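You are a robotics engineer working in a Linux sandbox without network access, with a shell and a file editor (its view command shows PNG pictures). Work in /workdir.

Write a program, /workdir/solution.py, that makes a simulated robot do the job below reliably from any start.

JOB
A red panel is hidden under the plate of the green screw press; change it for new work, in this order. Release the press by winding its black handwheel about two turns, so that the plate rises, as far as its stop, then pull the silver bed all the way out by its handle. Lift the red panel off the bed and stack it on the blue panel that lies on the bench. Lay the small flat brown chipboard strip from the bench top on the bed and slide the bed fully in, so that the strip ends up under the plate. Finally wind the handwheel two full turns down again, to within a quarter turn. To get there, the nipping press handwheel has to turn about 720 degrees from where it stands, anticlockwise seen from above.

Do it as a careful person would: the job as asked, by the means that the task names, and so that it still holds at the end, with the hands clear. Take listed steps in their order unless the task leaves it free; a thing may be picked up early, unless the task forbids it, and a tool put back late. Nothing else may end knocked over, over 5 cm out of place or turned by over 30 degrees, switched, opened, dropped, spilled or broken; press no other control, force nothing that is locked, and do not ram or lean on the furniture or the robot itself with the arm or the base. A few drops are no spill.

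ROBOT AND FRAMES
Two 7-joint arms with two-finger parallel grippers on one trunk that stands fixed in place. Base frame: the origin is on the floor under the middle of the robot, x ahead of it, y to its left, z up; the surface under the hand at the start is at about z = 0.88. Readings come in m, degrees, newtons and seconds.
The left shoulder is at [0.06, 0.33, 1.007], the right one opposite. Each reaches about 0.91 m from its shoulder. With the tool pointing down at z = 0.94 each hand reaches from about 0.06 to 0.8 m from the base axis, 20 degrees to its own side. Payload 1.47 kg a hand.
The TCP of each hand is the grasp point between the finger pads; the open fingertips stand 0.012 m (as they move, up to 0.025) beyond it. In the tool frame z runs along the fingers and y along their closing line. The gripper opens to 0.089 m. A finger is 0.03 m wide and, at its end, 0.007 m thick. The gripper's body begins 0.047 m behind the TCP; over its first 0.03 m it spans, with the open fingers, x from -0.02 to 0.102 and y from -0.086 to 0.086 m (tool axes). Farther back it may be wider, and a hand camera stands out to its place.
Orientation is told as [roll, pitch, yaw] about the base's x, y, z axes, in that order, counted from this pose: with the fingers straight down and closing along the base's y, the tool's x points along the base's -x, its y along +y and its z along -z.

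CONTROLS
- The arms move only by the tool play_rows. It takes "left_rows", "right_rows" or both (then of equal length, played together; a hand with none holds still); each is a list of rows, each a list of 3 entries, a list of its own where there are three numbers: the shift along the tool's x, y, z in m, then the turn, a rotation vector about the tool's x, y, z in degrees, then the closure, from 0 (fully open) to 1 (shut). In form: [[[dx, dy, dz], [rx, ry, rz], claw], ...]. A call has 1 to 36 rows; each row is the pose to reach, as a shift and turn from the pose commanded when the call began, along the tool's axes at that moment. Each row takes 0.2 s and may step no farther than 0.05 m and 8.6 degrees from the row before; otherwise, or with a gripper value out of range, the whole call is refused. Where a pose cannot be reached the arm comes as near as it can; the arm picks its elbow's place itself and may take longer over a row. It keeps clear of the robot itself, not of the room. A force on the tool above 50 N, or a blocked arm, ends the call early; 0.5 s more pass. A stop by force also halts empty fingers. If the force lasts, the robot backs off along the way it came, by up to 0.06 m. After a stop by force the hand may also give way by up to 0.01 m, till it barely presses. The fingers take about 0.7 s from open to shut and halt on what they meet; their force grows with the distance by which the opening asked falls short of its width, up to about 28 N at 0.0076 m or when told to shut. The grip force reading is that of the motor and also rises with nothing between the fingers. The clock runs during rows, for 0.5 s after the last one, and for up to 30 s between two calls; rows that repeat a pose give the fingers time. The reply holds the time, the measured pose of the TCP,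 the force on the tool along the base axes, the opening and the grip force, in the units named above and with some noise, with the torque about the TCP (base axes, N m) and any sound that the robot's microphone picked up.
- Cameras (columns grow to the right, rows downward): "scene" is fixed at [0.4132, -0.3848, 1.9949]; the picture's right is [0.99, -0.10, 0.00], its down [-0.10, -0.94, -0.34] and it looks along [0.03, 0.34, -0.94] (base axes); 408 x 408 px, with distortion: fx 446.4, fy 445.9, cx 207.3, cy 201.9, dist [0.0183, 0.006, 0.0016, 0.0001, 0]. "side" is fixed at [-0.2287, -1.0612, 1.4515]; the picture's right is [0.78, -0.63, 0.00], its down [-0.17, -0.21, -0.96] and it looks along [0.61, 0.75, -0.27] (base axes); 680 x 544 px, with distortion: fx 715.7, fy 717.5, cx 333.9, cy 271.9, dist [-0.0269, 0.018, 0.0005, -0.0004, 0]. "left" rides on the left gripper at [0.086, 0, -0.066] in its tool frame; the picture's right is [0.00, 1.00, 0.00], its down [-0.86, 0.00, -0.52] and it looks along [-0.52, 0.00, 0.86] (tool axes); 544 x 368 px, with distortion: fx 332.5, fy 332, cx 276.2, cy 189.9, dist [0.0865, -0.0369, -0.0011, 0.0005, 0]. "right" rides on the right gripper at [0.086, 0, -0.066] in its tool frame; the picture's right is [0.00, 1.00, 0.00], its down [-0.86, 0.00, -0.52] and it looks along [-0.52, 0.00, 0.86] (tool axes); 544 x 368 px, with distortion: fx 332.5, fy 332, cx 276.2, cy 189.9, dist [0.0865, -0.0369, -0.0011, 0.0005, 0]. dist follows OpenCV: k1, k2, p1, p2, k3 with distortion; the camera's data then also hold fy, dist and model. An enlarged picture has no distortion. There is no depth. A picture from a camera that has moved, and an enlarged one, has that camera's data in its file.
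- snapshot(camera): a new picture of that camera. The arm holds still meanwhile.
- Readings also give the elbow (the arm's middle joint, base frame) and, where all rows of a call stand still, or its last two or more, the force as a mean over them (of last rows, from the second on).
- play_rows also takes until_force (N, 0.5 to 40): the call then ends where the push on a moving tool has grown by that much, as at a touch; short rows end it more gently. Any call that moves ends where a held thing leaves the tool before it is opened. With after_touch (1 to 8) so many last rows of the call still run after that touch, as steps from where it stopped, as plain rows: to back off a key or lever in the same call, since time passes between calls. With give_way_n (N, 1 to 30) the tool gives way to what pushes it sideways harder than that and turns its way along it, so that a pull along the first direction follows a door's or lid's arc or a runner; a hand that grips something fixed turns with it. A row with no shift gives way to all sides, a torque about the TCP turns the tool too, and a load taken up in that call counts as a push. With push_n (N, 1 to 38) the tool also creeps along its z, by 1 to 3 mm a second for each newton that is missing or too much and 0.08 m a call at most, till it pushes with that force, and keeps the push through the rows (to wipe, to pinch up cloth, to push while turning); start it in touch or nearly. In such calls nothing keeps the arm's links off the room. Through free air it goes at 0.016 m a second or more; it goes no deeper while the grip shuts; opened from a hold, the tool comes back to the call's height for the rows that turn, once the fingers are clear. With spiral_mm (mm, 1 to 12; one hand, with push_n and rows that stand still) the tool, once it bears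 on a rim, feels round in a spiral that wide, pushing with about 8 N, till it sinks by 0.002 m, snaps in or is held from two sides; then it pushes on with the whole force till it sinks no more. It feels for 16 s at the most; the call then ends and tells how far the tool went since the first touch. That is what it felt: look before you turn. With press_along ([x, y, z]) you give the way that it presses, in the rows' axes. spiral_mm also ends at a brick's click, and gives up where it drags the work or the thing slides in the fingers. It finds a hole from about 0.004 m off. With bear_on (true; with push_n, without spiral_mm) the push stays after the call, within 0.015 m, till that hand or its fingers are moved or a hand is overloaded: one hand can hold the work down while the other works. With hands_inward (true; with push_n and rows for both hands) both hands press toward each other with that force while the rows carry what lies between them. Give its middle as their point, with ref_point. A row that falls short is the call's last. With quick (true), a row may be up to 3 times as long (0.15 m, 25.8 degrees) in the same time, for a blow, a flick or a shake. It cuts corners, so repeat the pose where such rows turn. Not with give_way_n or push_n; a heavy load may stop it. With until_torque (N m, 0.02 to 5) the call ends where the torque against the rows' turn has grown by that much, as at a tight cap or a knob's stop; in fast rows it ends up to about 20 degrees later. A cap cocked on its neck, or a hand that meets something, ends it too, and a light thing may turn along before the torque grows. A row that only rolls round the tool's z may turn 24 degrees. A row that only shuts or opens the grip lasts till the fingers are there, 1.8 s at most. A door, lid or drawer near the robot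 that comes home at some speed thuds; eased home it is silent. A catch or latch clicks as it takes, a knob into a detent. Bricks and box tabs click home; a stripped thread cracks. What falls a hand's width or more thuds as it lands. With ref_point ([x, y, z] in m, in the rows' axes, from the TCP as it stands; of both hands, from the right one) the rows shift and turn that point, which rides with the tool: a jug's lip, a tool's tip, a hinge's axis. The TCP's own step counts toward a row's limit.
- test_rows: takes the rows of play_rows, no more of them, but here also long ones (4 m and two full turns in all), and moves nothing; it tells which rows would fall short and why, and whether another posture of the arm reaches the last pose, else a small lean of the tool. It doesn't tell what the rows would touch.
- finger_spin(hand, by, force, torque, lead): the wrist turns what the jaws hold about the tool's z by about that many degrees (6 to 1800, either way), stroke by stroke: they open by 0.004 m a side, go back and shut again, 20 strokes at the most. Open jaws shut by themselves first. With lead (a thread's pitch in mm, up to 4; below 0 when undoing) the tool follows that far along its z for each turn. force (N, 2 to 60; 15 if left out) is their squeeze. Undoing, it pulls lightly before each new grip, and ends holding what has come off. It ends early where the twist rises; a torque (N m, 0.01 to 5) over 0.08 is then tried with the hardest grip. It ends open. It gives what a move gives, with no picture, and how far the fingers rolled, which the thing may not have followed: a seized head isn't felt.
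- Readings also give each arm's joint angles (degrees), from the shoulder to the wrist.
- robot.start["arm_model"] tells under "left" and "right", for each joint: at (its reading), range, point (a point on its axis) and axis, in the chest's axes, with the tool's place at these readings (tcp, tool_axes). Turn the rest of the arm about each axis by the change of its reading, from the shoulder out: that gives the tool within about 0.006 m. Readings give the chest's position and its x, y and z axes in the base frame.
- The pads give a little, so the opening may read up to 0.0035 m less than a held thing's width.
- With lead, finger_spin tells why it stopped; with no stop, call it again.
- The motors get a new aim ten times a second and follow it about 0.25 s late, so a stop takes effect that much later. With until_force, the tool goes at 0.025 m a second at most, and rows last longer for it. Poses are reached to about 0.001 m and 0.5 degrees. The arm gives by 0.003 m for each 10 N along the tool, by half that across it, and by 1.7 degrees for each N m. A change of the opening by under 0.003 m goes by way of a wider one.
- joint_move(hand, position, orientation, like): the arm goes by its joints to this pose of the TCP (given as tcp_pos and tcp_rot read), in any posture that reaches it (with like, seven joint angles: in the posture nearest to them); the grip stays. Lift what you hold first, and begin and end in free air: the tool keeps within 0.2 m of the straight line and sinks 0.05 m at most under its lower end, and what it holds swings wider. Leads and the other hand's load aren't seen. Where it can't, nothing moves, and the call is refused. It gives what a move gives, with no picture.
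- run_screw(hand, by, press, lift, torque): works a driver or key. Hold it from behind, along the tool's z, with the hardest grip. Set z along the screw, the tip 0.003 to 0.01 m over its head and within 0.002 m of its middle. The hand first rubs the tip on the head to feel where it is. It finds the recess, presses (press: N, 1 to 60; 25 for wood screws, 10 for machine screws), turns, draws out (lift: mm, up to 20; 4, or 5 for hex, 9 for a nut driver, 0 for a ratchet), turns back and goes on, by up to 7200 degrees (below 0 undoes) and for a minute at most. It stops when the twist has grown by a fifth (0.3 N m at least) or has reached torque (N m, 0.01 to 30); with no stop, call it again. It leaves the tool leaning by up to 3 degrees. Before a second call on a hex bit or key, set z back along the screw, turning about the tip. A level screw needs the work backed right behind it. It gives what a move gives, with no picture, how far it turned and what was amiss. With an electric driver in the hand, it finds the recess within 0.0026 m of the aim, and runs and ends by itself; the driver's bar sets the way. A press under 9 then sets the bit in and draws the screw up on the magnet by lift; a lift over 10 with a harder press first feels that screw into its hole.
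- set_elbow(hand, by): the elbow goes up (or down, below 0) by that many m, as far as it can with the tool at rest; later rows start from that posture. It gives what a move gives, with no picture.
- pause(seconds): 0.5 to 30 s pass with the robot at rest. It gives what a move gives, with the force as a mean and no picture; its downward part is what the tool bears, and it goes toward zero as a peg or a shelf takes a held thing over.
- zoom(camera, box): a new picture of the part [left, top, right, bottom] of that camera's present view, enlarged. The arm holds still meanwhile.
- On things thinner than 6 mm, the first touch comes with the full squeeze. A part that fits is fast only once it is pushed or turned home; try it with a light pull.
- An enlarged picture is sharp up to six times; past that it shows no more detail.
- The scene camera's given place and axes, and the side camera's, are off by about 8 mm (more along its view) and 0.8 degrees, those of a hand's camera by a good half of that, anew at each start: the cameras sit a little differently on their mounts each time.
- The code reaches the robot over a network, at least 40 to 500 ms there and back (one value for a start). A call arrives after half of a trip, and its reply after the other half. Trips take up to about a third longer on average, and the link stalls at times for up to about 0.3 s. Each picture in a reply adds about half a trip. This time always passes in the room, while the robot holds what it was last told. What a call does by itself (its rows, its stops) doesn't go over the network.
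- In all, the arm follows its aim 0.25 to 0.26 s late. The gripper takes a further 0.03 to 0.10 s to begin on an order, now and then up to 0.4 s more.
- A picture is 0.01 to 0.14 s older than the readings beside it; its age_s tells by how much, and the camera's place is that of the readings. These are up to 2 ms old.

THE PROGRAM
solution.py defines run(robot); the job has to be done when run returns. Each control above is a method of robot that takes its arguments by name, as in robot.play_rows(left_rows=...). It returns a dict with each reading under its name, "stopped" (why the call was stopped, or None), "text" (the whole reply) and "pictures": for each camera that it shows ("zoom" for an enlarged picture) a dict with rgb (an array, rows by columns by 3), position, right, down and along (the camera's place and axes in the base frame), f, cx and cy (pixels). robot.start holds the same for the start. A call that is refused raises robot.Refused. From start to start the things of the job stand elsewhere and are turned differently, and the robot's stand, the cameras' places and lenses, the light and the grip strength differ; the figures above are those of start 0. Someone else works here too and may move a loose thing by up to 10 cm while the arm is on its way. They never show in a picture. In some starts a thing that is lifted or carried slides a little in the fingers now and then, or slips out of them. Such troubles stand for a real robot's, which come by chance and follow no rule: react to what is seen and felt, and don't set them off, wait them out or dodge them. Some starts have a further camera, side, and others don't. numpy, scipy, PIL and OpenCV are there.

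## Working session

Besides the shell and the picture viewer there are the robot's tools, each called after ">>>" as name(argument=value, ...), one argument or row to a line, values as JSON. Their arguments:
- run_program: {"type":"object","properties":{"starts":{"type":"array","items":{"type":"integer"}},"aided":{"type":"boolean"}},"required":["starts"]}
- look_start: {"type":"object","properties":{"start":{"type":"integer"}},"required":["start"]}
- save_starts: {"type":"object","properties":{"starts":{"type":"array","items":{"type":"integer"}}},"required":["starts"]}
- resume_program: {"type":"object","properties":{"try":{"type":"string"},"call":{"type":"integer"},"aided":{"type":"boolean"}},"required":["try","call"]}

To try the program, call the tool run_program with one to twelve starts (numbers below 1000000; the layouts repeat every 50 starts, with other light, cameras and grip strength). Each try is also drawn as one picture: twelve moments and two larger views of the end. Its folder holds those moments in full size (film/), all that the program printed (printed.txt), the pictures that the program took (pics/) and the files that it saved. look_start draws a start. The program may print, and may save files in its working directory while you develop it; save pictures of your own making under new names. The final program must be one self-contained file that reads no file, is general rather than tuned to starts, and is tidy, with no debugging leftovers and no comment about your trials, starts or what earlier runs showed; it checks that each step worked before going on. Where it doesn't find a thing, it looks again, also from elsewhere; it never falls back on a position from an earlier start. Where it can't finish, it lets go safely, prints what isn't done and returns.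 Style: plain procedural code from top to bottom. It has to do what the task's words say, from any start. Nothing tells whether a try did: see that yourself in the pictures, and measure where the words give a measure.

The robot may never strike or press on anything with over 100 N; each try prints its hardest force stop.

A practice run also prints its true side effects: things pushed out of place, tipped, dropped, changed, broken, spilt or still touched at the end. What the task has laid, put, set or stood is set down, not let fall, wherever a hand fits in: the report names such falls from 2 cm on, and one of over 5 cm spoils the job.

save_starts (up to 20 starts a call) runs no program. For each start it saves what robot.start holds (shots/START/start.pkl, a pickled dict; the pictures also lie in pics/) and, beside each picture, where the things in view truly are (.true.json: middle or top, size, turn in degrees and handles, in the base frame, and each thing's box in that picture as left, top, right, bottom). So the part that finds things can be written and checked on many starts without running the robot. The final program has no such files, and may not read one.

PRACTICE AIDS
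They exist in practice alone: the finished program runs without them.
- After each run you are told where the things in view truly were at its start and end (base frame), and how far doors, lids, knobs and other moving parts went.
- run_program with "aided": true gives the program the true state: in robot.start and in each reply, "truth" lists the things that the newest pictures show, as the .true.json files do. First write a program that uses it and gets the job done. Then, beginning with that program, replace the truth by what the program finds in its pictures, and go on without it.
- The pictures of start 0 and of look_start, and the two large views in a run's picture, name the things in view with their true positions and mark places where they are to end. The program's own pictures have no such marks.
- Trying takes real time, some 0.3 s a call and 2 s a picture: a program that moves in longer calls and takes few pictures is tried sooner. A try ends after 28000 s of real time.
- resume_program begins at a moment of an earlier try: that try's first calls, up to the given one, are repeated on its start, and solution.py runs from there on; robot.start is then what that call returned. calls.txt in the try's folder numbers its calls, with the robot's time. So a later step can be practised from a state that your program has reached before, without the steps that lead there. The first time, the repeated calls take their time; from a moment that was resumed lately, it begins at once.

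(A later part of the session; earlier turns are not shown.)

```bash
cd /workdir && cat p7_strip.py p8_run.py
```

```text
# ---------------------------------------------------------------- the chipboard strip

STRIP_CLEAR = 0.007


def strip_pose(middle, grip, turned=0.0):
    """The hand round a strip whose top face has this middle, its fingertips level with the strip's underside.

    Near the press the hand leans back, out of the way of the handwheel.
    """
    yaw = grip["yaw"] + turned
    offset = grip["slide"] * heading(yaw) + (fingertip(grip["span"]) - STRIP[2]) * UP
    near = ramp(press_axes(middle)[0], -0.18, -0.155) * over_bed(middle) * (middle[2] > known["bench"] + BED_HEIGHT)
    lean = about(heading(known["press"][2] + 90), -7 * near)
    return middle + lean @ offset, lean @ tool_axes(yaw)


def panel_room(points):
    """The least distance of these points from the panels that lie on the bench, taken as a stack."""
    low = points[points[:, 2] < known["bench"] + 2 * PANEL[2] + 0.004]
    panels = [known[kind] for kind in ("blue", "red") if kind in known and not on_bed(known[kind])]
    return min([beyond(low, panel).min(initial=np.inf) for panel in panels], default=np.inf)


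def hand_room(pose, width, pulled, strip):
    """The least room that a hand has on its way down to this pose at the strip."""
    points = np.vstack([hand_points(shifted(pose, rise * UP), width) for rise in (0.002, 0.045, 0.09)])
    on_bench = floor_of(strip) < known["bench"] + PANEL[2] / 2
    return min(press_room(points + 0.006 * on_bed(strip) * UP, pulled), panel_room(points) if on_bench else np.inf)


def strip_grip(strip, pulled, margin=0.003, spans=STRIP[1:2], hands=HANDS):
    """A way to take the strip with the bed `pulled` out, with room for the hand, or None."""
    for hand in sorted(hands, key=lambda hand: -SIDE[hand] * strip["middle"][1]):
        for span in spans:
            yaw = wrap(strip["yaw"] + (0 if span == STRIP[1] else 90), 180)
            for slide in (0.0, 0.012, -0.012, 0.022, -0.022) if span == STRIP[1] else (0.0,):
                for grip in [dict(hand=hand, span=span, slide=slide, yaw=way) for way in (yaw, wrap(yaw + 180))]:
                    pose = strip_pose(strip["middle"], grip)
                    if hand_room(pose, span + 2 * STRIP_CLEAR, pulled, strip) > margin and at_ease({hand: pose}):
                        return grip
    return None


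def hover(hand, pose, width):
    """Bring one hand to rest over a pose, with the other one out of its way, and take its picture."""
    other = HANDS[hand == "left"]
    over = shifted(pose, 0.09 * UP)
    before = shifted(over, 0.04 * UP - 0.05 * heading(known["press"][2]))
    travel({hand: [(*before, width), over], other: [rest_pose(other)] * 2}, step=0.035, turn=7)
    settle()
    return look(hand)


def touch_down(hand, pose):
    """Lower the hand till it touches; how far above the pose that happened."""
    if not play({hand: [shifted(pose, 0.01 * UP)]}, step=0.005, until_force=5):
        play({hand: [shifted(pose, -0.006 * UP)]}, step=0.0015, until_force=3)
    return known["aim"][hand][0][2] - pose[0][2]


def draw_back(hand, width):
    """Open the hand to this width and draw it back along its fingers."""
    position, axes = known["aim"][hand]
    travel({hand: [(position + 0.001 * UP, axes, width)] * 3 + [(position - 0.05 * axes[:, 2], axes)]}, step=0.015)


def strip_route(strip, grip, place):
    """The poses that take the held strip to just over `place`; onto the bed it comes crosswise and from the side."""
    goal = dict(strip, middle=place)
    turn, last = 0.0, []
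    if on_bed(goal):
        turn = np.copysign(90, grip["yaw"]) + known["press"][2] - grip["yaw"]
    if on_bed(goal) and not on_bed(strip):
        goal["middle"] = on_press(-0.255, np.copysign(0.11, press_axes(strip["middle"])[1]), BED_HEIGHT + STRIP[2])
        last = [(place + 0.013 * UP, turn)]
    stages = carry_stages(strip, goal, turn, known["pulled"], 2 * PANEL[2] + 0.006,
                          lambda middle, turned: hand_points(strip_pose(middle, grip, turned), grip["span"]))
    return [strip_pose(middle, grip, turned) for middle, turned in stages + last]


def carry_strip(strip, grip, place):
    """Pick the strip up and set it down with its middle at `place`, or earlier where the hand is held up."""
    hand, span = grip["hand"], grip["span"]
    width = span + 2 * STRIP_CLEAR
    strip = find_again("strip", [hover(hand, strip_pose(strip["middle"], grip), width)], strip)
    grip = strip and strip_grip(strip, known["pulled"], 0.001, [span], [hand])
    if not grip:
        return
    pose = strip_pose(strip["middle"], grip)
    travel({hand: [shifted(pose, 0.09 * UP), shifted(pose, 0.025 * UP)]}, step=0.02)
    if touch_down(hand, pose) < 0.0035:
        travel({hand: [(*shifted(known["aim"][hand], 0.001 * UP), width)]})
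        set_opening(hand, span - 0.012)
        poses = strip_route(strip, grip, place)
        for part, step in ((poses[:1], 0.007), (poses[1:], 0.02)):
            if abs(opening(hand) - span) < 0.005:
                play({hand: part}, step=step, turn=5)
        if abs(opening(hand) - span) < 0.005:
            position, axes = known["aim"][hand]
            floor = known["bench"] + BED_HEIGHT * over_bed(position)
            touch_down(hand, (np.r_[position[:2], floor + fingertip(span)], axes))
    draw_back(hand, width)


def draw_out_strip(strip):
    """Slide the strip under a fingertip out of a corner where the fingers cannot get round it."""
    hand = HANDS[int(strip["middle"][1] < 0)]
    spots = [(strip["middle"] + slide * heading(strip["yaw"]) + fingertip(0) * UP, tool_axes(yaw))
             for slide in np.linspace(-0.028, 0.028, 9) for yaw in range(-90, 91, 15)]
    pose = max(spots, key=lambda spot: min(hand_room(spot, 0, known["pulled"], strip), 0.012)
               - 0.1 * np.linalg.norm(spot[0] - strip["middle"]))
    for shift in [length * heading(known["press"][2] + way) for length in (0.04, 0.07, 0.1)
                  for way in (180, 150, 210, 120, 240, 90, 270)]:
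        moved = [dict(strip, middle=strip["middle"] + part * shift) for part in (0.3, 0.6, 1.0)]
        if strip_grip(moved[-1], known["pulled"], 0.008) and all(
                panel_room(edge_points(thing)) > 0 and
                hand_room(shifted(pose, thing["middle"] - strip["middle"]), 0, known["pulled"], strip) > 0.003
                for thing in moved):
            seen = find_again("strip", [hover(hand, pose, 0.0)], strip)
            if seen and touch_down(hand, shifted(pose, seen["middle"] - strip["middle"])) < 0.004:
                pressed = shifted(known["aim"][hand], -0.002 * UP)
                play({hand: [pressed, shifted(pressed, shift)]}, step=0.005)
            draw_back(hand, 0.0)
            return
    raise Trouble("the fingers cannot get at the strip")


def laying_hands():
    """The hands that reach the middle of the bed when it is out."""
    place = on_press(-BED_TRAVEL, 0, BED_HEIGHT + STRIP[2])
    return [hand for hand in HANDS
            if at_ease({hand: strip_pose(place, dict(span=STRIP[1], slide=0.0, yaw=-90 * SIDE[hand]))})]


def move_strip_aside(strip):
    """Bring the strip to a free place on the bench, from where a hand can take it to the bed."""
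    grip = strip_grip(strip, known["pulled"], spans=STRIP[1::-1])
    if grip:
        hands = laying_hands()
        for place in sorted(free_places(STRIP, ("blue", "red")),
                            key=lambda place: np.linalg.norm(place - on_press(-0.265, 0.38, 0))):
            if (strip_grip(dict(strip, middle=place), BED_TRAVEL, 0.025, hands=hands)
                    and at_ease({grip["hand"]: strip_pose(place, grip)})):
                return carry_strip(strip, grip, place)
    return draw_out_strip(strip)


def clear_strip():
    """See to it that the strip lies where the fingers get round it with the bed out."""
    for _ in range(7):
        strip = seek("strip")["strip"]
        if strip is None:
            raise Trouble("the strip is not to be seen")
        if strip_grip(strip, BED_TRAVEL, 0.006):
            return
        move_strip_aside(strip)
    raise Trouble("the strip does not get to a free place")


def lay_strip():
    """Lay the strip on the middle of the bed, where the plate will be over it."""
    for _ in range(8):
        if known["pulled"] < BED_TRAVEL - 0.005:
            slide_bed(BED_TRAVEL)
        place = on_press(-known["pulled"], 0, BED_HEIGHT + STRIP[2])
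        strip = seek("strip")["strip"]
        if strip and on_bed(strip) and np.linalg.norm(strip["middle"] - place) < 0.028:
            return
        grip = strip and strip_grip(strip, known["pulled"], hands=laying_hands())
        if grip:
            carry_strip(strip, grip, place)
        elif strip and (on_bed(strip) or strip_grip(strip, known["pulled"], spans=STRIP[1::-1])):
            move_strip_aside(strip)
        else:
            slide_bed(0.015)
            clear_strip()
    raise Trouble("the strip does not come to lie on the bed")


# ---------------------------------------------------------------- the job

def let_go():
    """Open both hands where they are, draw them back and bring them to rest."""
    settle()
    for hand in HANDS:
        position, axes = known["aim"][hand]
        width = min(opening(hand) + 0.02, FULL_OPENING)
        play({hand: [(position, axes, width)] * 3 + [(position - 0.06 * axes[:, 2], axes)]}, step=0.005, until_force=15)
    settle()
    rest()


def open_press():
    wind(720, to_stop=True)
    known["open at"] = known["wound"]


def pull_bed_out():
    seek("blue", "strip")
    clear_strip()
    slide_bed(BED_TRAVEL)


def push_bed_in():
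    slide_bed(0.0)


def close_press():
    wind(known["open at"] - 720, to_stop=False)


def run(robot):
    wake(robot)
    steps = [("find the press", survey),
             ("wind the plate up to its stop", open_press),
             ("pull the bed out", pull_bed_out),
             ("stack the red panel on the blue one", stack_red),
             ("lay the strip on the bed", lay_strip),
             ("slide the bed in", push_bed_in),
             ("wind the handwheel two turns down", close_press)]
    setbacks = 0
    while steps and setbacks < 4:
        try:
            steps[0][1]()
            steps.pop(0)
        except (Trouble, robot.Refused) as trouble:
            print("Setback while trying to %s: %s" % (steps[0][0], trouble))
            setbacks += 1
            try:
                let_go()
            except (Trouble, robot.Refused) as trouble:
                print("The hands could not be drawn back: %s" % trouble)
                break
    print("Not done: " + "; ".join(name for name, _ in steps) if steps else "The job is done.")
```

```bash
cd /workdir && cat build.sh e.py lg.sh dev.py && sh build.sh && cmp solution.py v/good_018.py; ls runs | tail -15
```

```text
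cat p[0-9]_*.py dev.py e.py > solution.py; python3 -m py_compile solution.py; date
_run=run
def run(robot):
    robot=Spy(robot)
    spy_on('next_move','seek','find_again','stray_blue','squeezing','touch_down','find_bed','calibrate','find_press')
    try: _run(robot)
    finally: dump(robot)
# short story of a run: lg.sh run
grep -E "TRUE|## (seek|next_move|find_again|stray|touch)|held thing|its limit|reach|REFUSED|blocked" runs/$1/log.txt | grep -v "panels drawer" | sed -E 's/ +## //; s/ +TRUE /  T /; s/paper-faced lid /P/; s/chipboard offcut/S/; s/middle=//g; s/ clear=/ c/g; s/ share=/ s/g; s/\.([0-9]{3})[0-9]/.\1/g; s/yaw=(-?[0-9]+)\.[0-9]+/\1/g' | cut -c1-170

# ---- dev hooks
import pickle as _pk, time as _tm
_LOG=open('log.txt','w'); _PICS=[]
def log(*a):
    print(*[np.round(x,4).tolist() if isinstance(x,np.ndarray) else (round(float(x),4) if isinstance(x,(float,np.floating)) else x) for x in a],file=_LOG,flush=True)
class Spy:
    def __init__(s,r): s._r=r; s.Refused=r.Refused; s.start=r.start; s.n=0; s.truth={}; s.seen=[]
    def __getattr__(s,name):
        def f(**kw):
            import traceback
            who='>'.join(x.name for x in traceback.extract_stack()[-5:-1] if x.name not in('play','travel','<module>','run','_run_code','_run_module_as_main','g','run_path','_run_module_code'))
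            s.n+=1
            try: r=getattr(s._r,name)(**kw)
            except s.Refused as e: log(s.n,who,name,'REFUSED',e); raise
            o={k:v for k,v in kw.items() if not k.endswith('_rows') and k not in('position','orientation','like')}
            hs=[h for h in HANDS if h+'_rows' in kw or kw.get('hand')==h]
            log(s.n,f"t={r.get('time')}",who,'' if name=='play_rows' else name,o or '',*[f"| {h[0]} n={len(kw.get(h+'_rows',[]))} p={r[h+'_tcp_pos']} F={r.get(h+'_mean force',r[h+'_wrist_force'])} w={r[h+'_gripper_width']} g={r[h+'_grasp_force']} q={[int(x) for x in r[h+'_joint angles']]}".replace(', ',',') for h in hs if h+'_tcp_pos' in r])
            for l in r['text'].split('\n'):
                if not l.startswith(('left_','right_','time','chest','stops so far','picture')) and 'joints allow' not in l and name not in('snapshot','zoom'): log('    >',l[:220])
            if name in('snapshot','zoom'):
                _PICS.append((s.n,who,kw["camera"],r["pictures"],{"truth":r.get("truth",[]),"w":{h:opening(h) for h in HANDS}}))
                for t in r.get("truth",[]):
                    key=("strip" if "offcut" in t["name"] else "panel%.2f"%t["centre"][2]) if ("offcut" in t["name"] or "panel" in t["name"]) and "centre" in t and t["centre"][0]<.67 else None
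                    if key and (t["centre"],t.get("yaw")) not in s.seen: s.seen.append((t["centre"],t.get("yaw"))); log("    TRUE",t["name"][:16],t["centre"],t.get("yaw"),t.get("tilt",""))
                    if "handwheel" in t["name"] and "wheel" in who: log("    true wheel",t["now"],"known before",known.get("wound"))
            for t in r.get('truth',[]): s.truth.setdefault(t['name'],[]).append(t)
            s.last=r
            return r
        return f
def dump(robot):
    ps=[(n,w,c,{k:{**p,'rgb':cv2.imencode('.png',np.ascontiguousarray(p['rgb']))[1]} for k,p in pics.items()},r) for n,w,c,pics,r in _PICS]
    _pk.dump({'start':robot.start,'pics':ps,'known':{k:v for k,v in known.items() if k not in('robot','reply','bare_room','views')}},open('log.pkl','wb'))

def resume(robot,run):
    old=_pk.load(open(f'/workdir/runs/{run}/log.pkl','rb'))['known']
    robot.start=robot.pause(seconds=0.5); robot.start['arm_model']=old['arm_model']
    wake(robot); known.update({k:v for k,v in old.items() if k not in('aim','width')})
def brief(x):
    if isinstance(x,dict): return '{'+' '.join(f'{k}={brief(v)}' for k,v in x.items() if k not in('size','stages'))+'}'
    if isinstance(x,(list,tuple)): return '('+','.join(brief(v) for v in x)+')'
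    if isinstance(x,np.ndarray): return str(np.round(x,4).tolist()).replace(' ','') if x.size<5 else 'arr'
    if isinstance(x,(float,np.floating)): return f'{x:.3f}'
    return str(x)
def spy_on(*names):
    def wrapit(n,f):
        def g(*a,**k):
            t=_tm.process_time(); r=f(*a,**k); log('  ##',n,f'{_tm.process_time()-t:.1f}s ->',brief(r)); return r
        return g
    for n in names: globals()[n]=wrapit(n,globals()[n])
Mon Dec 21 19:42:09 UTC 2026
017_start19
017_start27
017_start3
018_start1
018_start11
018_start12
018_start15
018_start16
018_start18
018_start2
018_start4
018_start5
018_start6
018_start7
018_start9
```

>>> run_program(
  starts=[13,14,17,20,21,22,23,24,25,26,28,29],
  aided=true,
)

```text
start 13: the program ran to its end; ended at 1319 s after 606 calls; force stops 0; side effects: none; picture: runs/019_start13/film.png
truly, at the start (base frame, m): nipping press handwheel middle [0.783, 0.02, 1.146], turned to 719.6 degrees (shut 0.0, open 1080.0); nipping press bed middle [0.757, 0.02, 0.917], slid to 0.0 (shut 0.0, open 0.15); paper-faced lid panel middle [0.795, 0.02, 0.927], turned -90.0 degrees; paper-faced lid panel middle [0.509, 0.046, 0.885], turned 75.0 degrees; chipboard offcut middle [0.404, 0.377, 0.882], turned -136.0 degrees
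truly, at the end (base frame, m): nipping press handwheel middle [0.783, 0.018, 1.146], turned to 713.5 degrees (shut 0.0, open 1080.0); nipping press bed middle [0.757, 0.02, 0.917], slid to -0.0 (shut 0.0, open 0.15); paper-faced lid panel middle [0.533, -0.044, 0.895], turned -106.0 degrees; paper-faced lid panel middle [0.533, -0.043, 0.885], turned 74.0 degrees; chipboard offcut middle [0.797, 0.019, 0.925], turned -180.0 degrees; foil press switch middle [0.733, 0.385, 1.108], turned to -8.0 degrees (shut -8.0, open 8.0); foil press dial middle [0.728, 0.462, 1.108], turned to -60.0 degrees (shut -60.0, open 60.0); foil press lever middle [0.83, 0.333, 1.26], turned to -0.0 degrees (shut 0.0, open 60.0); sanding block middle [0.67, -0.42, 0.895], turned 0.0 degrees; hot foil head middle [0.795, 0.424, 1.008], slid to -0.0 (shut 0.0, open 0.04)
truly, parts that move: nipping press handwheel turns from 0 (shut) to 1080 (open) degrees: 719.6 at the start, -0 to 719.6 on the way, 713.5 at the end; nipping press bed slides from 0 (shut) to 150 (open) mm: 0 at the start, 0 to 150 on the way, -0 at the end; foil press switch turns from -8 (shut) to 8 (open) degrees: -8 at the start, -8 to -8 on the way, -8 at the end; foil press dial turns from -60 (shut) to 60 (open) degrees: -60 at the start, -60 to -60 on the way, -60 at the end; foil press lever turns from 0 (shut) to 60 (open) degrees: -0 at the start, -0 to -0 on the way, -0 at the end; hot foil head slides from 0 (shut) to 40 (open) mm: -0 at the start, -0 to -0 on the way, -0 at the end; panels drawer slides from 0 (shut) to 340 (open) mm: 0 at the start, 0 to 0 on the way, 0 at the end; nipping press platen slides from 0 (shut) to 27 (open) mm: 18 at the start, 0 to 18 on the way, 17.8 at the end
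Setback while trying to stack the red panel on the blue one: the red panel does not come to lie on the blue one
Setback while trying to stack the red panel on the blue one: the red panel does not come to lie on the blue one
The job is done.

start 14: the program ran to its end; ended at 398 s after 191 calls; force stops 0; side effects: none; picture: runs/019_start14/film.png
truly, at the start (base frame, m): nipping press handwheel middle [0.733, 0.07, 1.146], turned to 719.6 degrees (shut 0.0, open 1080.0); nipping press bed middle [0.707, 0.07, 0.917], slid to 0.0 (shut 0.0, open 0.15); paper-faced lid panel middle [0.745, 0.07, 0.927], turned -90.0 degrees; paper-faced lid panel middle [0.35, -0.24, 0.885], turned -64.0 degrees; chipboard offcut middle [0.44, 0.292, 0.882], turned -148.0 degrees
truly, at the end (base frame, m): nipping press handwheel middle [0.733, 0.07, 1.146], turned to 720.6 degrees (shut 0.0, open 1080.0); nipping press bed middle [0.707, 0.07, 0.917], slid to -0.0 (shut 0.0, open 0.15); paper-faced lid panel middle [0.35, -0.24, 0.895], turned -64.0 degrees; paper-faced lid panel middle [0.35, -0.24, 0.885], turned -64.0 degrees; chipboard offcut middle [0.746, 0.07, 0.925], turned 180.0 degrees; foil press dial middle [0.678, 0.512, 1.108], turned to -60.0 degrees (shut -60.0, open 60.0); foil press lever middle [0.78, 0.383, 1.26], turned to -0.0 degrees (shut 0.0, open 60.0); sanding block middle [0.62, -0.37, 0.895], turned 0.0 degrees; empty tape core middle [0.595, -0.48, 0.889], turned -90.0 degrees; paper-faced lid panel middle [0.679, 0.29, 0.885], turned 0.0 degrees; paste brush middle [0.68, -0.285, 0.888], turned 0.0 degrees; hot foil head middle [0.745, 0.474, 1.008], slid to -0.0 (shut 0.0, open 0.04)
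truly, parts that move: nipping press handwheel turns from 0 (shut) to 1080 (open) degrees: 719.6 at the start, -0 to 720.6 on the way, 720.6 at the end; nipping press bed slides from 0 (shut) to 150 (open) mm: 0 at the start, 0 to 150 on the way, -0 at the end; foil press dial turns from -60 (shut) to 60 (open) degrees: -60 at the start, -60 to -60 on the way, -60 at the end; foil press lever turns from 0 (shut) to 60 (open) degrees: -0 at the start, -0 to -0 on the way, -0 at the end; hot foil head slides from 0 (shut) to 40 (open) mm: -0 at the start, -0 to -0 on the way, -0 at the end; nipping press platen slides from 0 (shut) to 27 (open) mm: 18 at the start, 0 to 18 on the way, 18 at the end; panels drawer slides from 0 (shut) to 340 (open) mm: 0 at the start, 0 to 0 on the way, 0 at the end; tape drawer slides from 0 (shut) to 340 (open) mm: 0 at the start, 0 to 0 on the way, 0 at the end
The job is done.

start 17: the program ran to its end; ended at 442 s after 225 calls; force stops 0; side effects: none; picture: runs/019_start17/film.png
truly, at the start (base frame, m): nipping press handwheel middle [0.733, -0.03, 1.146], turned to 719.6 degrees (shut 0.0, open 1080.0); nipping press bed middle [0.707, -0.03, 0.917], slid to 0.0 (shut 0.0, open 0.15); paper-faced lid panel middle [0.402, -0.089, 0.885], turned -172.0 degrees; chipboard offcut middle [0.357, 0.219, 0.882], turned -92.0 degrees
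truly, at the end (base frame, m): nipping press handwheel middle [0.733, -0.031, 1.146], turned to 716.6 degrees (shut 0.0, open 1080.0); nipping press bed middle [0.707, -0.03, 0.917], slid to -0.0 (shut 0.0, open 0.15); paper-faced lid panel middle [0.403, -0.088, 0.895], turned -172.0 degrees; paper-faced lid panel middle [0.402, -0.09, 0.885], turned -172.0 degrees; chipboard offcut middle [0.747, -0.032, 0.925], turned -180.0 degrees; foil press switch middle [0.683, 0.335, 1.108], turned to -8.0 degrees (shut -8.0, open 8.0); foil press lever middle [0.78, 0.283, 1.26], turned to -0.0 degrees (shut 0.0, open 60.0); hot foil head middle [0.745, 0.374, 1.008], slid to -0.0 (shut 0.0, open 0.04); sanding block middle [0.62, -0.47, 0.895], turned 0.0 degrees; foil press bed middle [0.707, 0.38, 0.917], slid to 0.0 (shut 0.0, open 0.15); paste brush middle [0.68, -0.385, 0.888], turned 0.0 degrees; paper-faced lid panel middle [0.684, 0.19, 0.885], turned 0.0 degrees
truly, parts that move: nipping press handwheel turns from 0 (shut) to 1080 (open) degrees: 719.6 at the start, -0 to 719.6 on the way, 716.6 at the end; nipping press bed slides from 0 (shut) to 150 (open) mm: 0 at the start, 0 to 150 on the way, -0 at the end; foil press switch turns from -8 (shut) to 8 (open) degrees: -8 at the start, -8 to -8 on the way, -8 at the end; foil press lever turns from 0 (shut) to 60 (open) degrees: -0 at the start, -0 to -0 on the way, -0 at the end; hot foil head slides from 0 (shut) to 40 (open) mm: -0 at the start, -0 to -0 on the way, -0 at the end; foil press bed slides from 0 (shut) to 150 (open) mm: 0 at the start, 0 to 0 on the way, 0 at the end; nipping press platen slides from 0 (shut) to 27 (open) mm: 18 at the start, 0 to 18 on the way, 17.9 at the end; foil press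 dial turns from -60 (shut) to 60 (open) degrees: -60 at the start, -60 to -60 on the way, -60 at the end
The job is done.

start 20: the program ran to its end; ended at 476 s after 225 calls; force stops 0; side effects: none; picture: runs/019_start20/film.png
truly, at the start (base frame, m): nipping press handwheel middle [0.733, 0.02, 1.146], turned to 719.6 degrees (shut 0.0, open 1080.0); nipping press bed middle [0.707, 0.02, 0.917], slid to 0.0 (shut 0.0, open 0.15); paper-faced lid panel middle [0.386, 0.051, 0.885], turned -161.0 degrees; chipboard offcut middle [0.334, 0.214, 0.882], turned 162.0 degrees
truly, at the end (base frame, m): nipping press handwheel middle [0.733, 0.02, 1.146], turned to 722.9 degrees (shut 0.0, open 1080.0); nipping press bed middle [0.707, 0.02, 0.917], slid to -0.0 (shut 0.0, open 0.15); paper-faced lid panel middle [0.385, 0.052, 0.895], turned 18.0 degrees; paper-faced lid panel middle [0.386, 0.051, 0.885], turned -161.0 degrees; chipboard offcut middle [0.745, 0.019, 0.925], turned 179.0 degrees; foil press switch middle [0.683, 0.385, 1.108], turned to -8.0 degrees (shut -8.0, open 8.0); foil press dial middle [0.678, 0.462, 1.108], turned to -60.0 degrees (shut -60.0, open 60.0); foil press lever middle [0.78, 0.333, 1.26], turned to -0.0 degrees (shut 0.0, open 60.0); paper-faced lid panel middle [0.561, 0.24, 0.885], turned 0.0 degrees; sanding block middle [0.62, -0.42, 0.895], turned 0.0 degrees; hot foil head middle [0.745, 0.424, 1.008], slid to -0.0 (shut 0.0, open 0.04); paste brush middle [0.68, -0.335, 0.888], turned 0.0 degrees; foil press bed middle [0.707, 0.43, 0.917], slid to 0.0 (shut 0.0, open 0.15); empty tape core middle [0.595, -0.53, 0.889], turned -90.0 degrees
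truly, parts that move: nipping press handwheel turns from 0 (shut) to 1080 (open) degrees: 719.6 at the start, -0 to 722.9 on the way, 722.9 at the end; nipping press bed slides from 0 (shut) to 150 (open) mm: 0 at the start, 0 to 150 on the way, -0 at the end; foil press switch turns from -8 (shut) to 8 (open) degrees: -8 at the start, -8 to -8 on the way, -8 at the end; foil press dial turns from -60 (shut) to 60 (open) degrees: -60 at the start, -60 to -60 on the way, -60 at the end; foil press lever turns from 0 (shut) to 60 (open) degrees: -0 at the start, -0 to -0 on the way, -0 at the end; hot foil head slides from 0 (shut) to 40 (open) mm: -0 at the start, -0 to -0 on the way, -0 at the end; foil press bed slides from 0 (shut) to 150 (open) mm: 0 at the start, 0 to 0 on the way, 0 at the end; nipping press platen slides from 0 (shut) to 27 (open) mm: 18 at the start, 0 to 18.1 on the way, 18.1 at the end
The job is done.

start 21: the program ran to its end; ended at 479 s after 222 calls; force stops 0; side effects: none; picture: runs/019_start21/film.png
truly, at the start (base frame, m): nipping press handwheel middle [0.783, 0.02, 1.146], turned to 719.6 degrees (shut 0.0, open 1080.0); nipping press bed middle [0.757, 0.02, 0.917], slid to 0.0 (shut 0.0, open 0.15); paper-faced lid panel middle [0.384, -0.369, 0.885], turned 155.0 degrees; chipboard offcut middle [0.382, 0.153, 0.882], turned -46.0 degrees
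truly, at the end (base frame, m): nipping press handwheel middle [0.783, 0.019, 1.146], turned to 714.0 degrees (shut 0.0, open 1080.0); nipping press bed middle [0.757, 0.02, 0.917], slid to -0.0 (shut 0.0, open 0.15); paper-faced lid panel middle [0.384, -0.369, 0.895], turned 155.0 degrees; paper-faced lid panel middle [0.384, -0.369, 0.885], turned 155.0 degrees; chipboard offcut middle [0.796, 0.02, 0.925], turned 0.0 degrees; foil press switch middle [0.733, 0.385, 1.108], turned to -8.0 degrees (shut -8.0, open 8.0); foil press dial middle [0.728, 0.462, 1.108], turned to -60.0 degrees (shut -60.0, open 60.0); paper-faced lid panel middle [0.616, 0.24, 0.885], turned 0.0 degrees; foil press lever middle [0.83, 0.333, 1.26], turned to -0.0 degrees (shut 0.0, open 60.0); sanding block middle [0.67, -0.42, 0.895], turned 0.0 degrees; hot foil head middle [0.795, 0.424, 1.008], slid to -0.0 (shut 0.0, open 0.04)
truly, parts that move: nipping press handwheel turns from 0 (shut) to 1080 (open) degrees: 719.6 at the start, -0 to 719.6 on the way, 714 at the end; nipping press bed slides from 0 (shut) to 150 (open) mm: 0 at the start, 0 to 150 on the way, -0 at the end; foil press switch turns from -8 (shut) to 8 (open) degrees: -8 at the start, -8 to -8 on the way, -8 at the end; foil press dial turns from -60 (shut) to 60 (open) degrees: -60 at the start, -60 to -60 on the way, -60 at the end; foil press lever turns from 0 (shut) to 60 (open) degrees: -0 at the start, -0 to -0 on the way, -0 at the end; hot foil head slides from 0 (shut) to 40 (open) mm: -0 at the start, -0 to -0 on the way, -0 at the end; panels drawer slides from 0 (shut) to 340 (open) mm: 0 at the start, 0 to 0 on the way, 0 at the end; nipping press platen slides from 0 (shut) to 27 (open) mm: 18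 at the start, 0 to 18 on the way, 17.8 at the end
The job is done.

start 22: the program ran to its end; ended at 377 s after 178 calls; force stops 0; side effects: offcut was dropped, not set down; picture: runs/019_start22/film.png
truly, at the start (base frame, m): nipping press handwheel middle [0.733, -0.03, 1.146], turned to 719.6 degrees (shut 0.0, open 1080.0); nipping press bed middle [0.707, -0.03, 0.917], slid to 0.0 (shut 0.0, open 0.15); paper-faced lid panel middle [0.745, -0.03, 0.927], turned -90.0 degrees; paper-faced lid panel middle [0.495, -0.194, 0.885], turned 154.0 degrees; chipboard offcut middle [0.36, 0.053, 0.882], turned -180.0 degrees
truly, at the end (base frame, m): nipping press handwheel middle [0.733, -0.03, 1.146], turned to 0.0 degrees (shut 0.0, open 1080.0); nipping press bed middle [0.557, -0.03, 0.917], slid to 0.15 (shut 0.0, open 0.15); paper-faced lid panel middle [0.494, -0.193, 0.895], turned 154.0 degrees; paper-faced lid panel middle [0.495, -0.194, 0.885], turned 154.0 degrees; chipboard offcut middle [0.4, 0.063, 0.882], turned 177.0 degrees; nipping press bed plate top [0.595, -0.03, 0.922], turned -90.0 degrees; paper-faced lid panel middle [0.572, 0.19, 0.885], turned 0.0 degrees; panels drawer middle [0.384, 0.067, 0.749], slid to 0.0 (shut 0.0, open 0.34); nipping press platen middle [0.745, -0.03, 0.973], slid to 0.0 (shut 0.0, open 0.027); foil press switch middle [0.683, 0.335, 1.108], turned to -8.0 degrees (shut -8.0, open 8.0); foil press dial middle [0.678, 0.412, 1.108], turned to -60.0 degrees (shut -60.0, open 60.0)
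truly, parts that move: nipping press handwheel turns from 0 (shut) to 1080 (open) degrees: 719.6 at the start, -0 to 719.6 on the way, 0 at the end; nipping press bed slides from 0 (shut) to 150 (open) mm: 0 at the start, 0 to 150 on the way, 150 at the end; foil press switch turns from -8 (shut) to 8 (open) degrees: -8 at the start, -8 to -8 on the way, -8 at the end; foil press dial turns from -60 (shut) to 60 (open) degrees: -60 at the start, -60 to -60 on the way, -60 at the end; foil press lever turns from 0 (shut) to 60 (open) degrees: -0 at the start, -0 to -0 on the way, -0 at the end; hot foil head slides from 0 (shut) to 40 (open) mm: -0 at the start, -0 to -0 on the way, -0 at the end; foil press bed slides from 0 (shut) to 150 (open) mm: 0 at the start, 0 to 0 on the way, 0 at the end; nipping press platen slides from 0 (shut) to 27 (open) mm: 18 at the start, 0 to 18 on the way, 0 at the end
Setback while trying to lay the strip on the bed: a hand did not get through: out of reach
The hands could not be drawn back: a hand did not get through: out of reach
Not done: lay the strip on the bed; slide the bed in; wind the handwheel two turns down

start 23: the program ran to its end; ended at 367 s after 185 calls; force stops 0; side effects: none; picture: runs/019_start23/film.png
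truly, at the start (base frame, m): nipping press handwheel middle [0.733, -0.03, 1.146], turned to 719.6 degrees (shut 0.0, open 1080.0); nipping press bed middle [0.707, -0.03, 0.917], slid to 0.0 (shut 0.0, open 0.15); paper-faced lid panel middle [0.745, -0.03, 0.927], turned -90.0 degrees; paper-faced lid panel middle [0.36, -0.315, 0.885], turned 146.0 degrees; chipboard offcut middle [0.336, 0.096, 0.882], turned 71.0 degrees
truly, at the end (base frame, m): nipping press handwheel middle [0.733, -0.03, 1.146], turned to 720.4 degrees (shut 0.0, open 1080.0); nipping press bed middle [0.707, -0.03, 0.917], slid to -0.0 (shut 0.0, open 0.15); paper-faced lid panel middle [0.362, -0.314, 0.895], turned -33.0 degrees; paper-faced lid panel middle [0.36, -0.315, 0.885], turned 146.0 degrees; chipboard offcut middle [0.746, -0.03, 0.925], turned 0.0 degrees; foil press switch middle [0.683, 0.335, 1.108], turned to -8.0 degrees (shut -8.0, open 8.0); foil press lever middle [0.78, 0.283, 1.26], turned to -0.0 degrees (shut 0.0, open 60.0); hot foil head middle [0.745, 0.374, 1.008], slid to -0.0 (shut 0.0, open 0.04); sanding block middle [0.62, -0.47, 0.895], turned 0.0 degrees; foil press bed middle [0.707, 0.38, 0.917], slid to 0.0 (shut 0.0, open 0.15); paste brush middle [0.68, -0.385, 0.888], turned 0.0 degrees
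truly, parts that move: nipping press handwheel turns from 0 (shut) to 1080 (open) degrees: 719.6 at the start, -0 to 720.4 on the way, 720.4 at the end; nipping press bed slides from 0 (shut) to 150 (open) mm: 0 at the start, 0 to 150 on the way, -0 at the end; foil press switch turns from -8 (shut) to 8 (open) degrees: -8 at the start, -8 to -8 on the way, -8 at the end; foil press lever turns from 0 (shut) to 60 (open) degrees: -0 at the start, -0 to -0 on the way, -0 at the end; hot foil head slides from 0 (shut) to 40 (open) mm: -0 at the start, -0 to -0 on the way, -0 at the end; foil press bed slides from 0 (shut) to 150 (open) mm: 0 at the start, 0 to 0 on the way, 0 at the end; nipping press platen slides from 0 (shut) to 27 (open) mm: 18 at the start, 0 to 18 on the way, 18 at the end; foil press dial turns from -60 (shut) to 60 (open) degrees: -60 at the start, -60 to -60 on the way, -60 at the end
The job is done.

start 24: the program ran to its end; ended at 379 s after 176 calls; force stops 0; side effects: none; picture: runs/019_start24/film.png
truly, at the start (base frame, m): nipping press handwheel middle [0.783, -0.03, 1.146], turned to 719.6 degrees (shut 0.0, open 1080.0); nipping press bed middle [0.757, -0.03, 0.917], slid to 0.0 (shut 0.0, open 0.15); paper-faced lid panel middle [0.795, -0.03, 0.927], turned -90.0 degrees; paper-faced lid panel middle [0.464, -0.245, 0.885], turned -113.0 degrees; chipboard offcut middle [0.392, 0.218, 0.882], turned -42.0 degrees
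truly, at the end (base frame, m): nipping press handwheel middle [0.783, -0.031, 1.146], turned to 717.6 degrees (shut 0.0, open 1080.0); nipping press bed middle [0.757, -0.03, 0.917], slid to -0.0 (shut 0.0, open 0.15); paper-faced lid panel middle [0.466, -0.245, 0.895], turned -113.0 degrees; paper-faced lid panel middle [0.464, -0.245, 0.885], turned -113.0 degrees; chipboard offcut middle [0.798, -0.028, 0.925], turned 0.0 degrees; foil press switch middle [0.733, 0.335, 1.108], turned to -8.0 degrees (shut -8.0, open 8.0); foil press dial middle [0.728, 0.412, 1.108], turned to -60.0 degrees (shut -60.0, open 60.0); foil press lever middle [0.83, 0.283, 1.26], turned to -0.0 degrees (shut 0.0, open 60.0); hot foil head middle [0.795, 0.374, 1.008], slid to -0.0 (shut 0.0, open 0.04); sanding block middle [0.67, -0.47, 0.895], turned 0.0 degrees
truly, parts that move: nipping press handwheel turns from 0 (shut) to 1080 (open) degrees: 719.6 at the start, -0 to 719.6 on the way, 717.6 at the end; nipping press bed slides from 0 (shut) to 150 (open) mm: 0 at the start, 0 to 150 on the way, -0 at the end; foil press switch turns from -8 (shut) to 8 (open) degrees: -8 at the start, -8 to -8 on the way, -8 at the end; foil press dial turns from -60 (shut) to 60 (open) degrees: -60 at the start, -60 to -60 on the way, -60 at the end; foil press lever turns from 0 (shut) to 60 (open) degrees: -0 at the start, -0 to -0 on the way, -0 at the end; hot foil head slides from 0 (shut) to 40 (open) mm: -0 at the start, -0 to -0 on the way, -0 at the end; panels drawer slides from 0 (shut) to 340 (open) mm: 0 at the start, 0 to 0 on the way, 0 at the end; nipping press platen slides from 0 (shut) to 27 (open) mm: 18 at the start, 0 to 18 on the way, 17.9 at the end
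The job is done.

start 25: the program ran to its end; ended at 489 s after 231 calls; force stops 0; side effects: none; picture: runs/019_start25/film.png
truly, at the start (base frame, m): nipping press handwheel middle [0.783, 0.02, 1.146], turned to 719.6 degrees (shut 0.0, open 1080.0); nipping press bed middle [0.757, 0.02, 0.917], slid to 0.0 (shut 0.0, open 0.15); paper-faced lid panel middle [0.795, 0.02, 0.927], turned -90.0 degrees; paper-faced lid panel middle [0.549, -0.171, 0.885], turned -173.0 degrees; chipboard offcut middle [0.564, 0.288, 0.882], turned 67.0 degrees
truly, at the end (base frame, m): nipping press handwheel middle [0.783, 0.02, 1.146], turned to 719.0 degrees (shut 0.0, open 1080.0); nipping press bed middle [0.757, 0.02, 0.917], slid to 0.0 (shut 0.0, open 0.15); paper-faced lid panel middle [0.549, -0.171, 0.895], turned -174.0 degrees; paper-faced lid panel middle [0.549, -0.171, 0.885], turned -173.0 degrees; chipboard offcut middle [0.797, 0.019, 0.925], turned 0.0 degrees; foil press switch middle [0.733, 0.385, 1.108], turned to -8.0 degrees (shut -8.0, open 8.0); foil press dial middle [0.728, 0.462, 1.108], turned to -60.0 degrees (shut -60.0, open 60.0); foil press lever middle [0.83, 0.333, 1.26], turned to -0.0 degrees (shut 0.0, open 60.0); sanding block middle [0.67, -0.42, 0.895], turned 0.0 degrees; hot foil head middle [0.795, 0.424, 1.008], slid to -0.0 (shut 0.0, open 0.04)
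truly, parts that move: nipping press handwheel turns from 0 (shut) to 1080 (open) degrees: 719.6 at the start, -0 to 719.6 on the way, 719 at the end; nipping press bed slides from 0 (shut) to 150 (open) mm: 0 at the start, 0 to 150 on the way, 0 at the end; foil press switch turns from -8 (shut) to 8 (open) degrees: -8 at the start, -8 to -8 on the way, -8 at the end; foil press dial turns from -60 (shut) to 60 (open) degrees: -60 at the start, -60 to -60 on the way, -60 at the end; foil press lever turns from 0 (shut) to 60 (open) degrees: -0 at the start, -0 to -0 on the way, -0 at the end; hot foil head slides from 0 (shut) to 40 (open) mm: -0 at the start, -0 to -0 on the way, -0 at the end; panels drawer slides from 0 (shut) to 340 (open) mm: 0 at the start, 0 to 0 on the way, 0 at the end; nipping press platen slides from 0 (shut) to 27 (open) mm: 18 at the start, 0 to 18 on the way, 18 at the end
Setback while trying to slide the bed in: the bed's handle is not to be seen
The job is done.

start 26: the program ran to its end; ended at 471 s after 234 calls; force stops 0; side effects: none; picture: runs/019_start26/film.png
truly, at the start (base frame, m): nipping press handwheel middle [0.733, 0.02, 1.146], turned to 719.6 degrees (shut 0.0, open 1080.0); nipping press bed middle [0.707, 0.02, 0.917], slid to 0.0 (shut 0.0, open 0.15); paper-faced lid panel middle [0.476, 0.03, 0.885], turned 161.0 degrees; chipboard offcut middle [0.423, 0.383, 0.882], turned -2.0 degrees
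truly, at the end (base frame, m): nipping press handwheel middle [0.733, 0.019, 1.146], turned to 717.4 degrees (shut 0.0, open 1080.0); nipping press bed middle [0.707, 0.02, 0.917], slid to -0.0 (shut 0.0, open 0.15); paper-faced lid panel middle [0.475, 0.03, 0.895], turned -19.0 degrees; paper-faced lid panel middle [0.476, 0.03, 0.885], turned 161.0 degrees; chipboard offcut middle [0.75, 0.019, 0.925], turned 0.0 degrees; foil press switch middle [0.683, 0.385, 1.108], turned to -8.0 degrees (shut -8.0, open 8.0); foil press dial middle [0.678, 0.462, 1.108], turned to -60.0 degrees (shut -60.0, open 60.0); foil press lever middle [0.78, 0.333, 1.26], turned to -0.0 degrees (shut 0.0, open 60.0); paper-faced lid panel middle [0.595, 0.24, 0.885], turned 0.0 degrees; sanding block middle [0.62, -0.42, 0.895], turned 0.0 degrees; hot foil head middle [0.745, 0.424, 1.008], slid to -0.0 (shut 0.0, open 0.04); paste brush middle [0.68, -0.335, 0.888], turned 0.0 degrees; foil press bed middle [0.707, 0.43, 0.917], slid to 0.0 (shut 0.0, open 0.15); empty tape core middle [0.595, -0.53, 0.889], turned -90.0 degrees
truly, parts that move: nipping press handwheel turns from 0 (shut) to 1080 (open) degrees: 719.6 at the start, -0 to 719.6 on the way, 717.4 at the end; nipping press bed slides from 0 (shut) to 150 (open) mm: 0 at the start, 0 to 150 on the way, -0 at the end; foil press switch turns from -8 (shut) to 8 (open) degrees: -8 at the start, -8 to -8 on the way, -8 at the end; foil press dial turns from -60 (shut) to 60 (open) degrees: -60 at the start, -60 to -60 on the way, -60 at the end; foil press lever turns from 0 (shut) to 60 (open) degrees: -0 at the start, -0 to -0 on the way, -0 at the end; hot foil head slides from 0 (shut) to 40 (open) mm: -0 at the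 start, -0 to -0 on the way, -0 at the end; foil press bed slides from 0 (shut) to 150 (open) mm: 0 at the start, 0 to 0 on the way, 0 at the end; nipping press platen slides from 0 (shut) to 27 (open) mm: 18 at the start, 0 to 18 on the way, 17.9 at the end
The job is done.

start 28: the program ran to its end; ended at 500 s after 233 calls; force stops 0; side effects: none; picture: runs/019_start28/film.png
truly, at the start (base frame, m): nipping press handwheel middle [0.733, -0.03, 1.146], turned to 719.6 degrees (shut 0.0, open 1080.0); nipping press bed middle [0.707, -0.03, 0.917], slid to 0.0 (shut 0.0, open 0.15); paper-faced lid panel middle [0.333, -0.161, 0.885], turned -114.0 degrees; chipboard offcut middle [0.349, 0.369, 0.882], turned -22.0 degrees
truly, at the end (base frame, m): nipping press handwheel middle [0.733, -0.03, 1.146], turned to 722.5 degrees (shut 0.0, open 1080.0); nipping press bed middle [0.707, -0.03, 0.917], slid to 0.0 (shut 0.0, open 0.15); paper-faced lid panel middle [0.333, -0.16, 0.895], turned -115.0 degrees; paper-faced lid panel middle [0.333, -0.161, 0.885], turned -114.0 degrees; chipboard offcut middle [0.747, -0.03, 0.925], turned 0.0 degrees; foil press switch middle [0.683, 0.335, 1.108], turned to -8.0 degrees (shut -8.0, open 8.0); foil press dial middle [0.678, 0.412, 1.108], turned to -60.0 degrees (shut -60.0, open 60.0); foil press lever middle [0.78, 0.283, 1.26], turned to -0.0 degrees (shut 0.0, open 60.0); hot foil head middle [0.745, 0.374, 1.008], slid to -0.0 (shut 0.0, open 0.04); paper-faced lid panel middle [0.625, 0.19, 0.885], turned 0.0 degrees; sanding block middle [0.62, -0.47, 0.895], turned 0.0 degrees; foil press bed middle [0.707, 0.38, 0.917], slid to 0.0 (shut 0.0, open 0.15); paste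 brush middle [0.68, -0.385, 0.888], turned 0.0 degrees
truly, parts that move: nipping press handwheel turns from 0 (shut) to 1080 (open) degrees: 719.6 at the start, -0 to 722.5 on the way, 722.5 at the end; nipping press bed slides from 0 (shut) to 150 (open) mm: 0 at the start, 0 to 150 on the way, 0 at the end; foil press switch turns from -8 (shut) to 8 (open) degrees: -8 at the start, -8 to -8 on the way, -8 at the end; foil press dial turns from -60 (shut) to 60 (open) degrees: -60 at the start, -60 to -60 on the way, -60 at the end; foil press lever turns from 0 (shut) to 60 (open) degrees: -0 at the start, -0 to -0 on the way, -0 at the end; hot foil head slides from 0 (shut) to 40 (open) mm: -0 at the start, -0 to -0 on the way, -0 at the end; foil press bed slides from 0 (shut) to 150 (open) mm: 0 at the start, 0 to 0 on the way, 0 at the end; nipping press platen slides from 0 (shut) to 27 (open) mm: 18 at the start, 0 to 18.1 on the way, 18.1 at the end
The job is done.

start 29: the program ran to its end; ended at 375 s after 180 calls; force stops 0; side effects: none; picture: runs/019_start29/film.png
truly, at the start (base frame, m): nipping press handwheel middle [0.733, -0.03, 1.146], turned to 719.6 degrees (shut 0.0, open 1080.0); nipping press bed middle [0.707, -0.03, 0.917], slid to 0.0 (shut 0.0, open 0.15); paper-faced lid panel middle [0.352, -0.28, 0.885], turned 77.0 degrees; chipboard offcut middle [0.297, 0.347, 0.882], turned 133.0 degrees
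truly, at the end (base frame, m): nipping press handwheel middle [0.733, -0.031, 1.146], turned to 718.0 degrees (shut 0.0, open 1080.0); nipping press bed middle [0.707, -0.03, 0.917], slid to -0.0 (shut 0.0, open 0.15); paper-faced lid panel middle [0.353, -0.281, 0.895], turned -103.0 degrees; paper-faced lid panel middle [0.352, -0.28, 0.885], turned 77.0 degrees; chipboard offcut middle [0.746, -0.031, 0.925], turned -180.0 degrees; foil press switch middle [0.683, 0.335, 1.108], turned to -8.0 degrees (shut -8.0, open 8.0); foil press dial middle [0.678, 0.412, 1.108], turned to -60.0 degrees (shut -60.0, open 60.0); foil press lever middle [0.78, 0.283, 1.26], turned to -0.0 degrees (shut 0.0, open 60.0); paper-faced lid panel middle [0.574, 0.19, 0.885], turned 0.0 degrees; hot foil head middle [0.745, 0.374, 1.008], slid to -0.0 (shut 0.0, open 0.04); sanding block middle [0.62, -0.47, 0.895], turned 0.0 degrees; foil press bed middle [0.707, 0.38, 0.917], slid to 0.0 (shut 0.0, open 0.15); paste brush middle [0.68, -0.385, 0.888], turned 0.0 degrees
truly, parts that move: nipping press handwheel turns from 0 (shut) to 1080 (open) degrees: 719.6 at the start, -0 to 719.6 on the way, 718 at the end; nipping press bed slides from 0 (shut) to 150 (open) mm: 0 at the start, 0 to 150 on the way, -0 at the end; foil press switch turns from -8 (shut) to 8 (open) degrees: -8 at the start, -8 to -8 on the way, -8 at the end; foil press dial turns from -60 (shut) to 60 (open) degrees: -60 at the start, -60 to -60 on the way, -60 at the end; foil press lever turns from 0 (shut) to 60 (open) degrees: -0 at the start, -0 to -0 on the way, -0 at the end; hot foil head slides from 0 (shut) to 40 (open) mm: -0 at the start, -0 to -0 on the way, -0 at the end; foil press bed slides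 from 0 (shut) to 150 (open) mm: 0 at the start, 0 to 0 on the way, 0 at the end; nipping press platen slides from 0 (shut) to 27 (open) mm: 18 at the start, 0 to 18 on the way, 18 at the end
The job is done.
```

```bash
cd /workdir; tail -45 runs/019_start22/log.txt | cut -c1-330
```

```text
156 t=None lay_strip>slide_bed>read_bed>look snapshot {'camera': 'right'}
  ## find_bed 0.3s -> 0.150
157 t=329.2 seek   | l n=11 p=[0.4465,0.2096,1.2096] F=[0.5,0.4,0.0] w=0.0887 g=0.1 q=[1,-27,14,109,0,76,15] | r n=11 p=[0.4458,-0.2082,1.2104] F=[0.0,0.7,-0.1] w=0.0889 g=0.2 q=[15,-26,4,109,-5,76,19]
158 t=330.4 lay_strip>seek>settle pause {'seconds': 0.5}
159 t=None lay_strip>seek>look snapshot {'camera': 'left'}
160 t=None lay_strip>seek>look snapshot {'camera': 'right'}
  ## seek 7.7s -> {blue=None red={middle=[0.494,-0.1923,0.9001] yaw=-25.900 clear=1.000 share=0.881} strip={middle=[0.3608,0.0531,0.8841] yaw=-90.000 clear=0.994 share=0.667}}
161 t=342.7 carry_strip>hover   | l n=16 p=[0.3589,0.0522,0.9971] F=[0.5,0.5,0.0] w=0.044 g=0.0 q=[27,-13,14,125,3,67,-50] | r n=16 p=[0.4202,-0.2988,1.2202] F=[0.3,0.7,0.8] w=0.0889 g=0.1 q=[14,-36,-4,116,-7,76,11]
162 t=344.0 lay_strip>carry_strip>hover>settle pause {'seconds': 0.5}
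163 t=None lay_strip>carry_strip>hover>look snapshot {'camera': 'left'}
  ## find_again 0.3s -> {middle=[0.3607,0.0536,0.8841] yaw=89.999 clear=0.991 share=1.000}
164 t=350.7 lay_strip>carry_strip   | l n=26 p=[0.3611,0.0536,0.9294] F=[0.1,-0.1,0.0] w=0.044 g=0.0 q=[145,-85,-65,126,-70,106,-174]
165 t=352.1 carry_strip>touch_down  {'until_force': 5} | l n=3 p=[0.3608,0.0546,0.9138] F=[0.0,0.3,0.9] w=0.044 g=0.0 q=[144,-85,-67,127,-72,104,-174]
166 t=354.6 carry_strip>touch_down  {'until_force': 3} | l n=11 p=[0.3607,0.0552,0.9037] F=[-0.1,-0.1,0.6] w=0.044 g=0.0 q=[143,-86,-68,128,-73,103,-174]
    > stopped in row 9 (left hand): the force on the tool changed by as much as was asked; the commanded pose now lies on the row's line, as far along as the tool got
  ## touch_down 0.0s -> -0.001
167 t=355.6 lay_strip>carry_strip   | l n=1 p=[0.3607,0.0551,0.9051] F=[0.0,0.2,-0.4] w=0.044 g=0.1 q=[143,-86,-68,128,-73,104,-174]
168 t=356.7 lay_strip>carry_strip>set_opening   | l n=1 p=[0.3609,0.0552,0.9053] F=[0.28,-0.37,0.5] w=0.0303 g=27.6 q=[143,-86,-68,128,-73,104,-174]
169 t=358.3 lay_strip>carry_strip   | l n=4 p=[0.3618,0.0542,0.9297] F=[-0.3,-0.1,-0.2] w=0.0302 g=28.0 q=[144,-83,-65,126,-70,105,-175]
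170 t=360.3 lay_strip>carry_strip   | l n=22 p=[0.3965,0.0638,0.9623] F=[0.7,0.1,0.0] w=0.0302 g=28.0 q=[155,-98,-53,118,-79,126,-175]
    > left hand out of reach, approached as far as the arm can: row 6 (row 6: joint 7 at its end (1 is at the shoulder); short by 0.006 m and 0.0 degrees)
    > the left forearm leant on something, up to 30 N
    > stopped in row 7 (left hand): the arm was blocked (forearm on something outside); the commanded pose is now the measured one
171 t=361.4 carry_strip>touch_down  {'until_force': 5} | l n=10 p=[0.3991,0.0666,0.9641] F=[-0.5,0.7,-0.3] w=0.0302 g=27.5 q=[155,-99,-52,118,-80,127,-175]
    > the left forearm leant on something, up to 45 N
    > hardest press of base, trunk or arm so far: 45 N
    > stopped in row 3 (left hand): the arm was blocked (forearm on something outside); the commanded pose is now the measured one
  ## touch_down 0.0s -> 0.059
172 t=363.6 carry_strip>draw_back   | l n=7 p=[0.3977,0.0653,1.0146] F=[-0.2,0.1,0.0] w=0.0438 g=0.1 q=[158,-92,-48,112,-75,129,-174]
    > the left forearm leant on something, up to 8 N
    > hardest press of base, trunk or arm so far: 45 N
173 t=365.8 seek   | l n=12 p=[0.3986,0.071,1.0198] F=[-0.3,-0.4,-0.7] w=0.089 g=0.1 q=[169,-101,-37,111,-84,143,-174] | r n=12 p=[0.4217,-0.2912,1.2198] F=[-0.1,0.2,0.4] w=0.0889 g=0.1 q=[15,-36,-3,115,-7,76,11]
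    > left hand out of reach, approached as far as the arm can: row 1 (row 1: joint 7 at its end (1 is at the shoulder); short by 0.013 m and 5.0 degrees)
    > hardest press of base, trunk or arm so far: 45 N
174 t=367.0 let_go>settle pause {'seconds': 0.5}
    > hardest press of base, trunk or arm so far: 45 N
175 t=370.8 let_go  {'until_force': 15} | l n=15 p=[0.3967,0.0704,1.0787] F=[0.3,0.0,-0.8] w=0.089 g=0.0 q=[170,-90,-36,102,-78,142,-175]
    > hardest press of base, trunk or arm so far: 45 N
176 t=374.5 let_go  {'until_force': 15} | r n=15 p=[0.3971,-0.2922,1.274] F=[-0.1,-0.3,0.1] w=0.0889 g=0.0 q=[14,-35,-2,105,-6,85,11]
    > hardest press of base, trunk or arm so far: 45 N
177 t=375.8 let_go>settle pause {'seconds': 0.5}
    > hardest press of base, trunk or arm so far: 45 N
178 t=376.9 let_go>rest   | l n=12 p=[0.3962,0.0743,1.0806] F=[0.3,-0.6,0.0] w=0.089 g=0.1 q=[175,-94,-31,101,-81,148,-175] | r n=12 p=[0.3991,-0.2918,1.2693] F=[0.6,0.6,0.3] w=0.0889 g=0.1 q=[14,-35,-2,106,-6,85,11]
    > left hand out of reach, approached as far as the arm can: row 2 (row 2: joint 1, 7 at its end (1 is at the shoulder); short by 0.019 m and 7.0 degrees)
    > hardest press of base, trunk or arm so far: 45 N
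```

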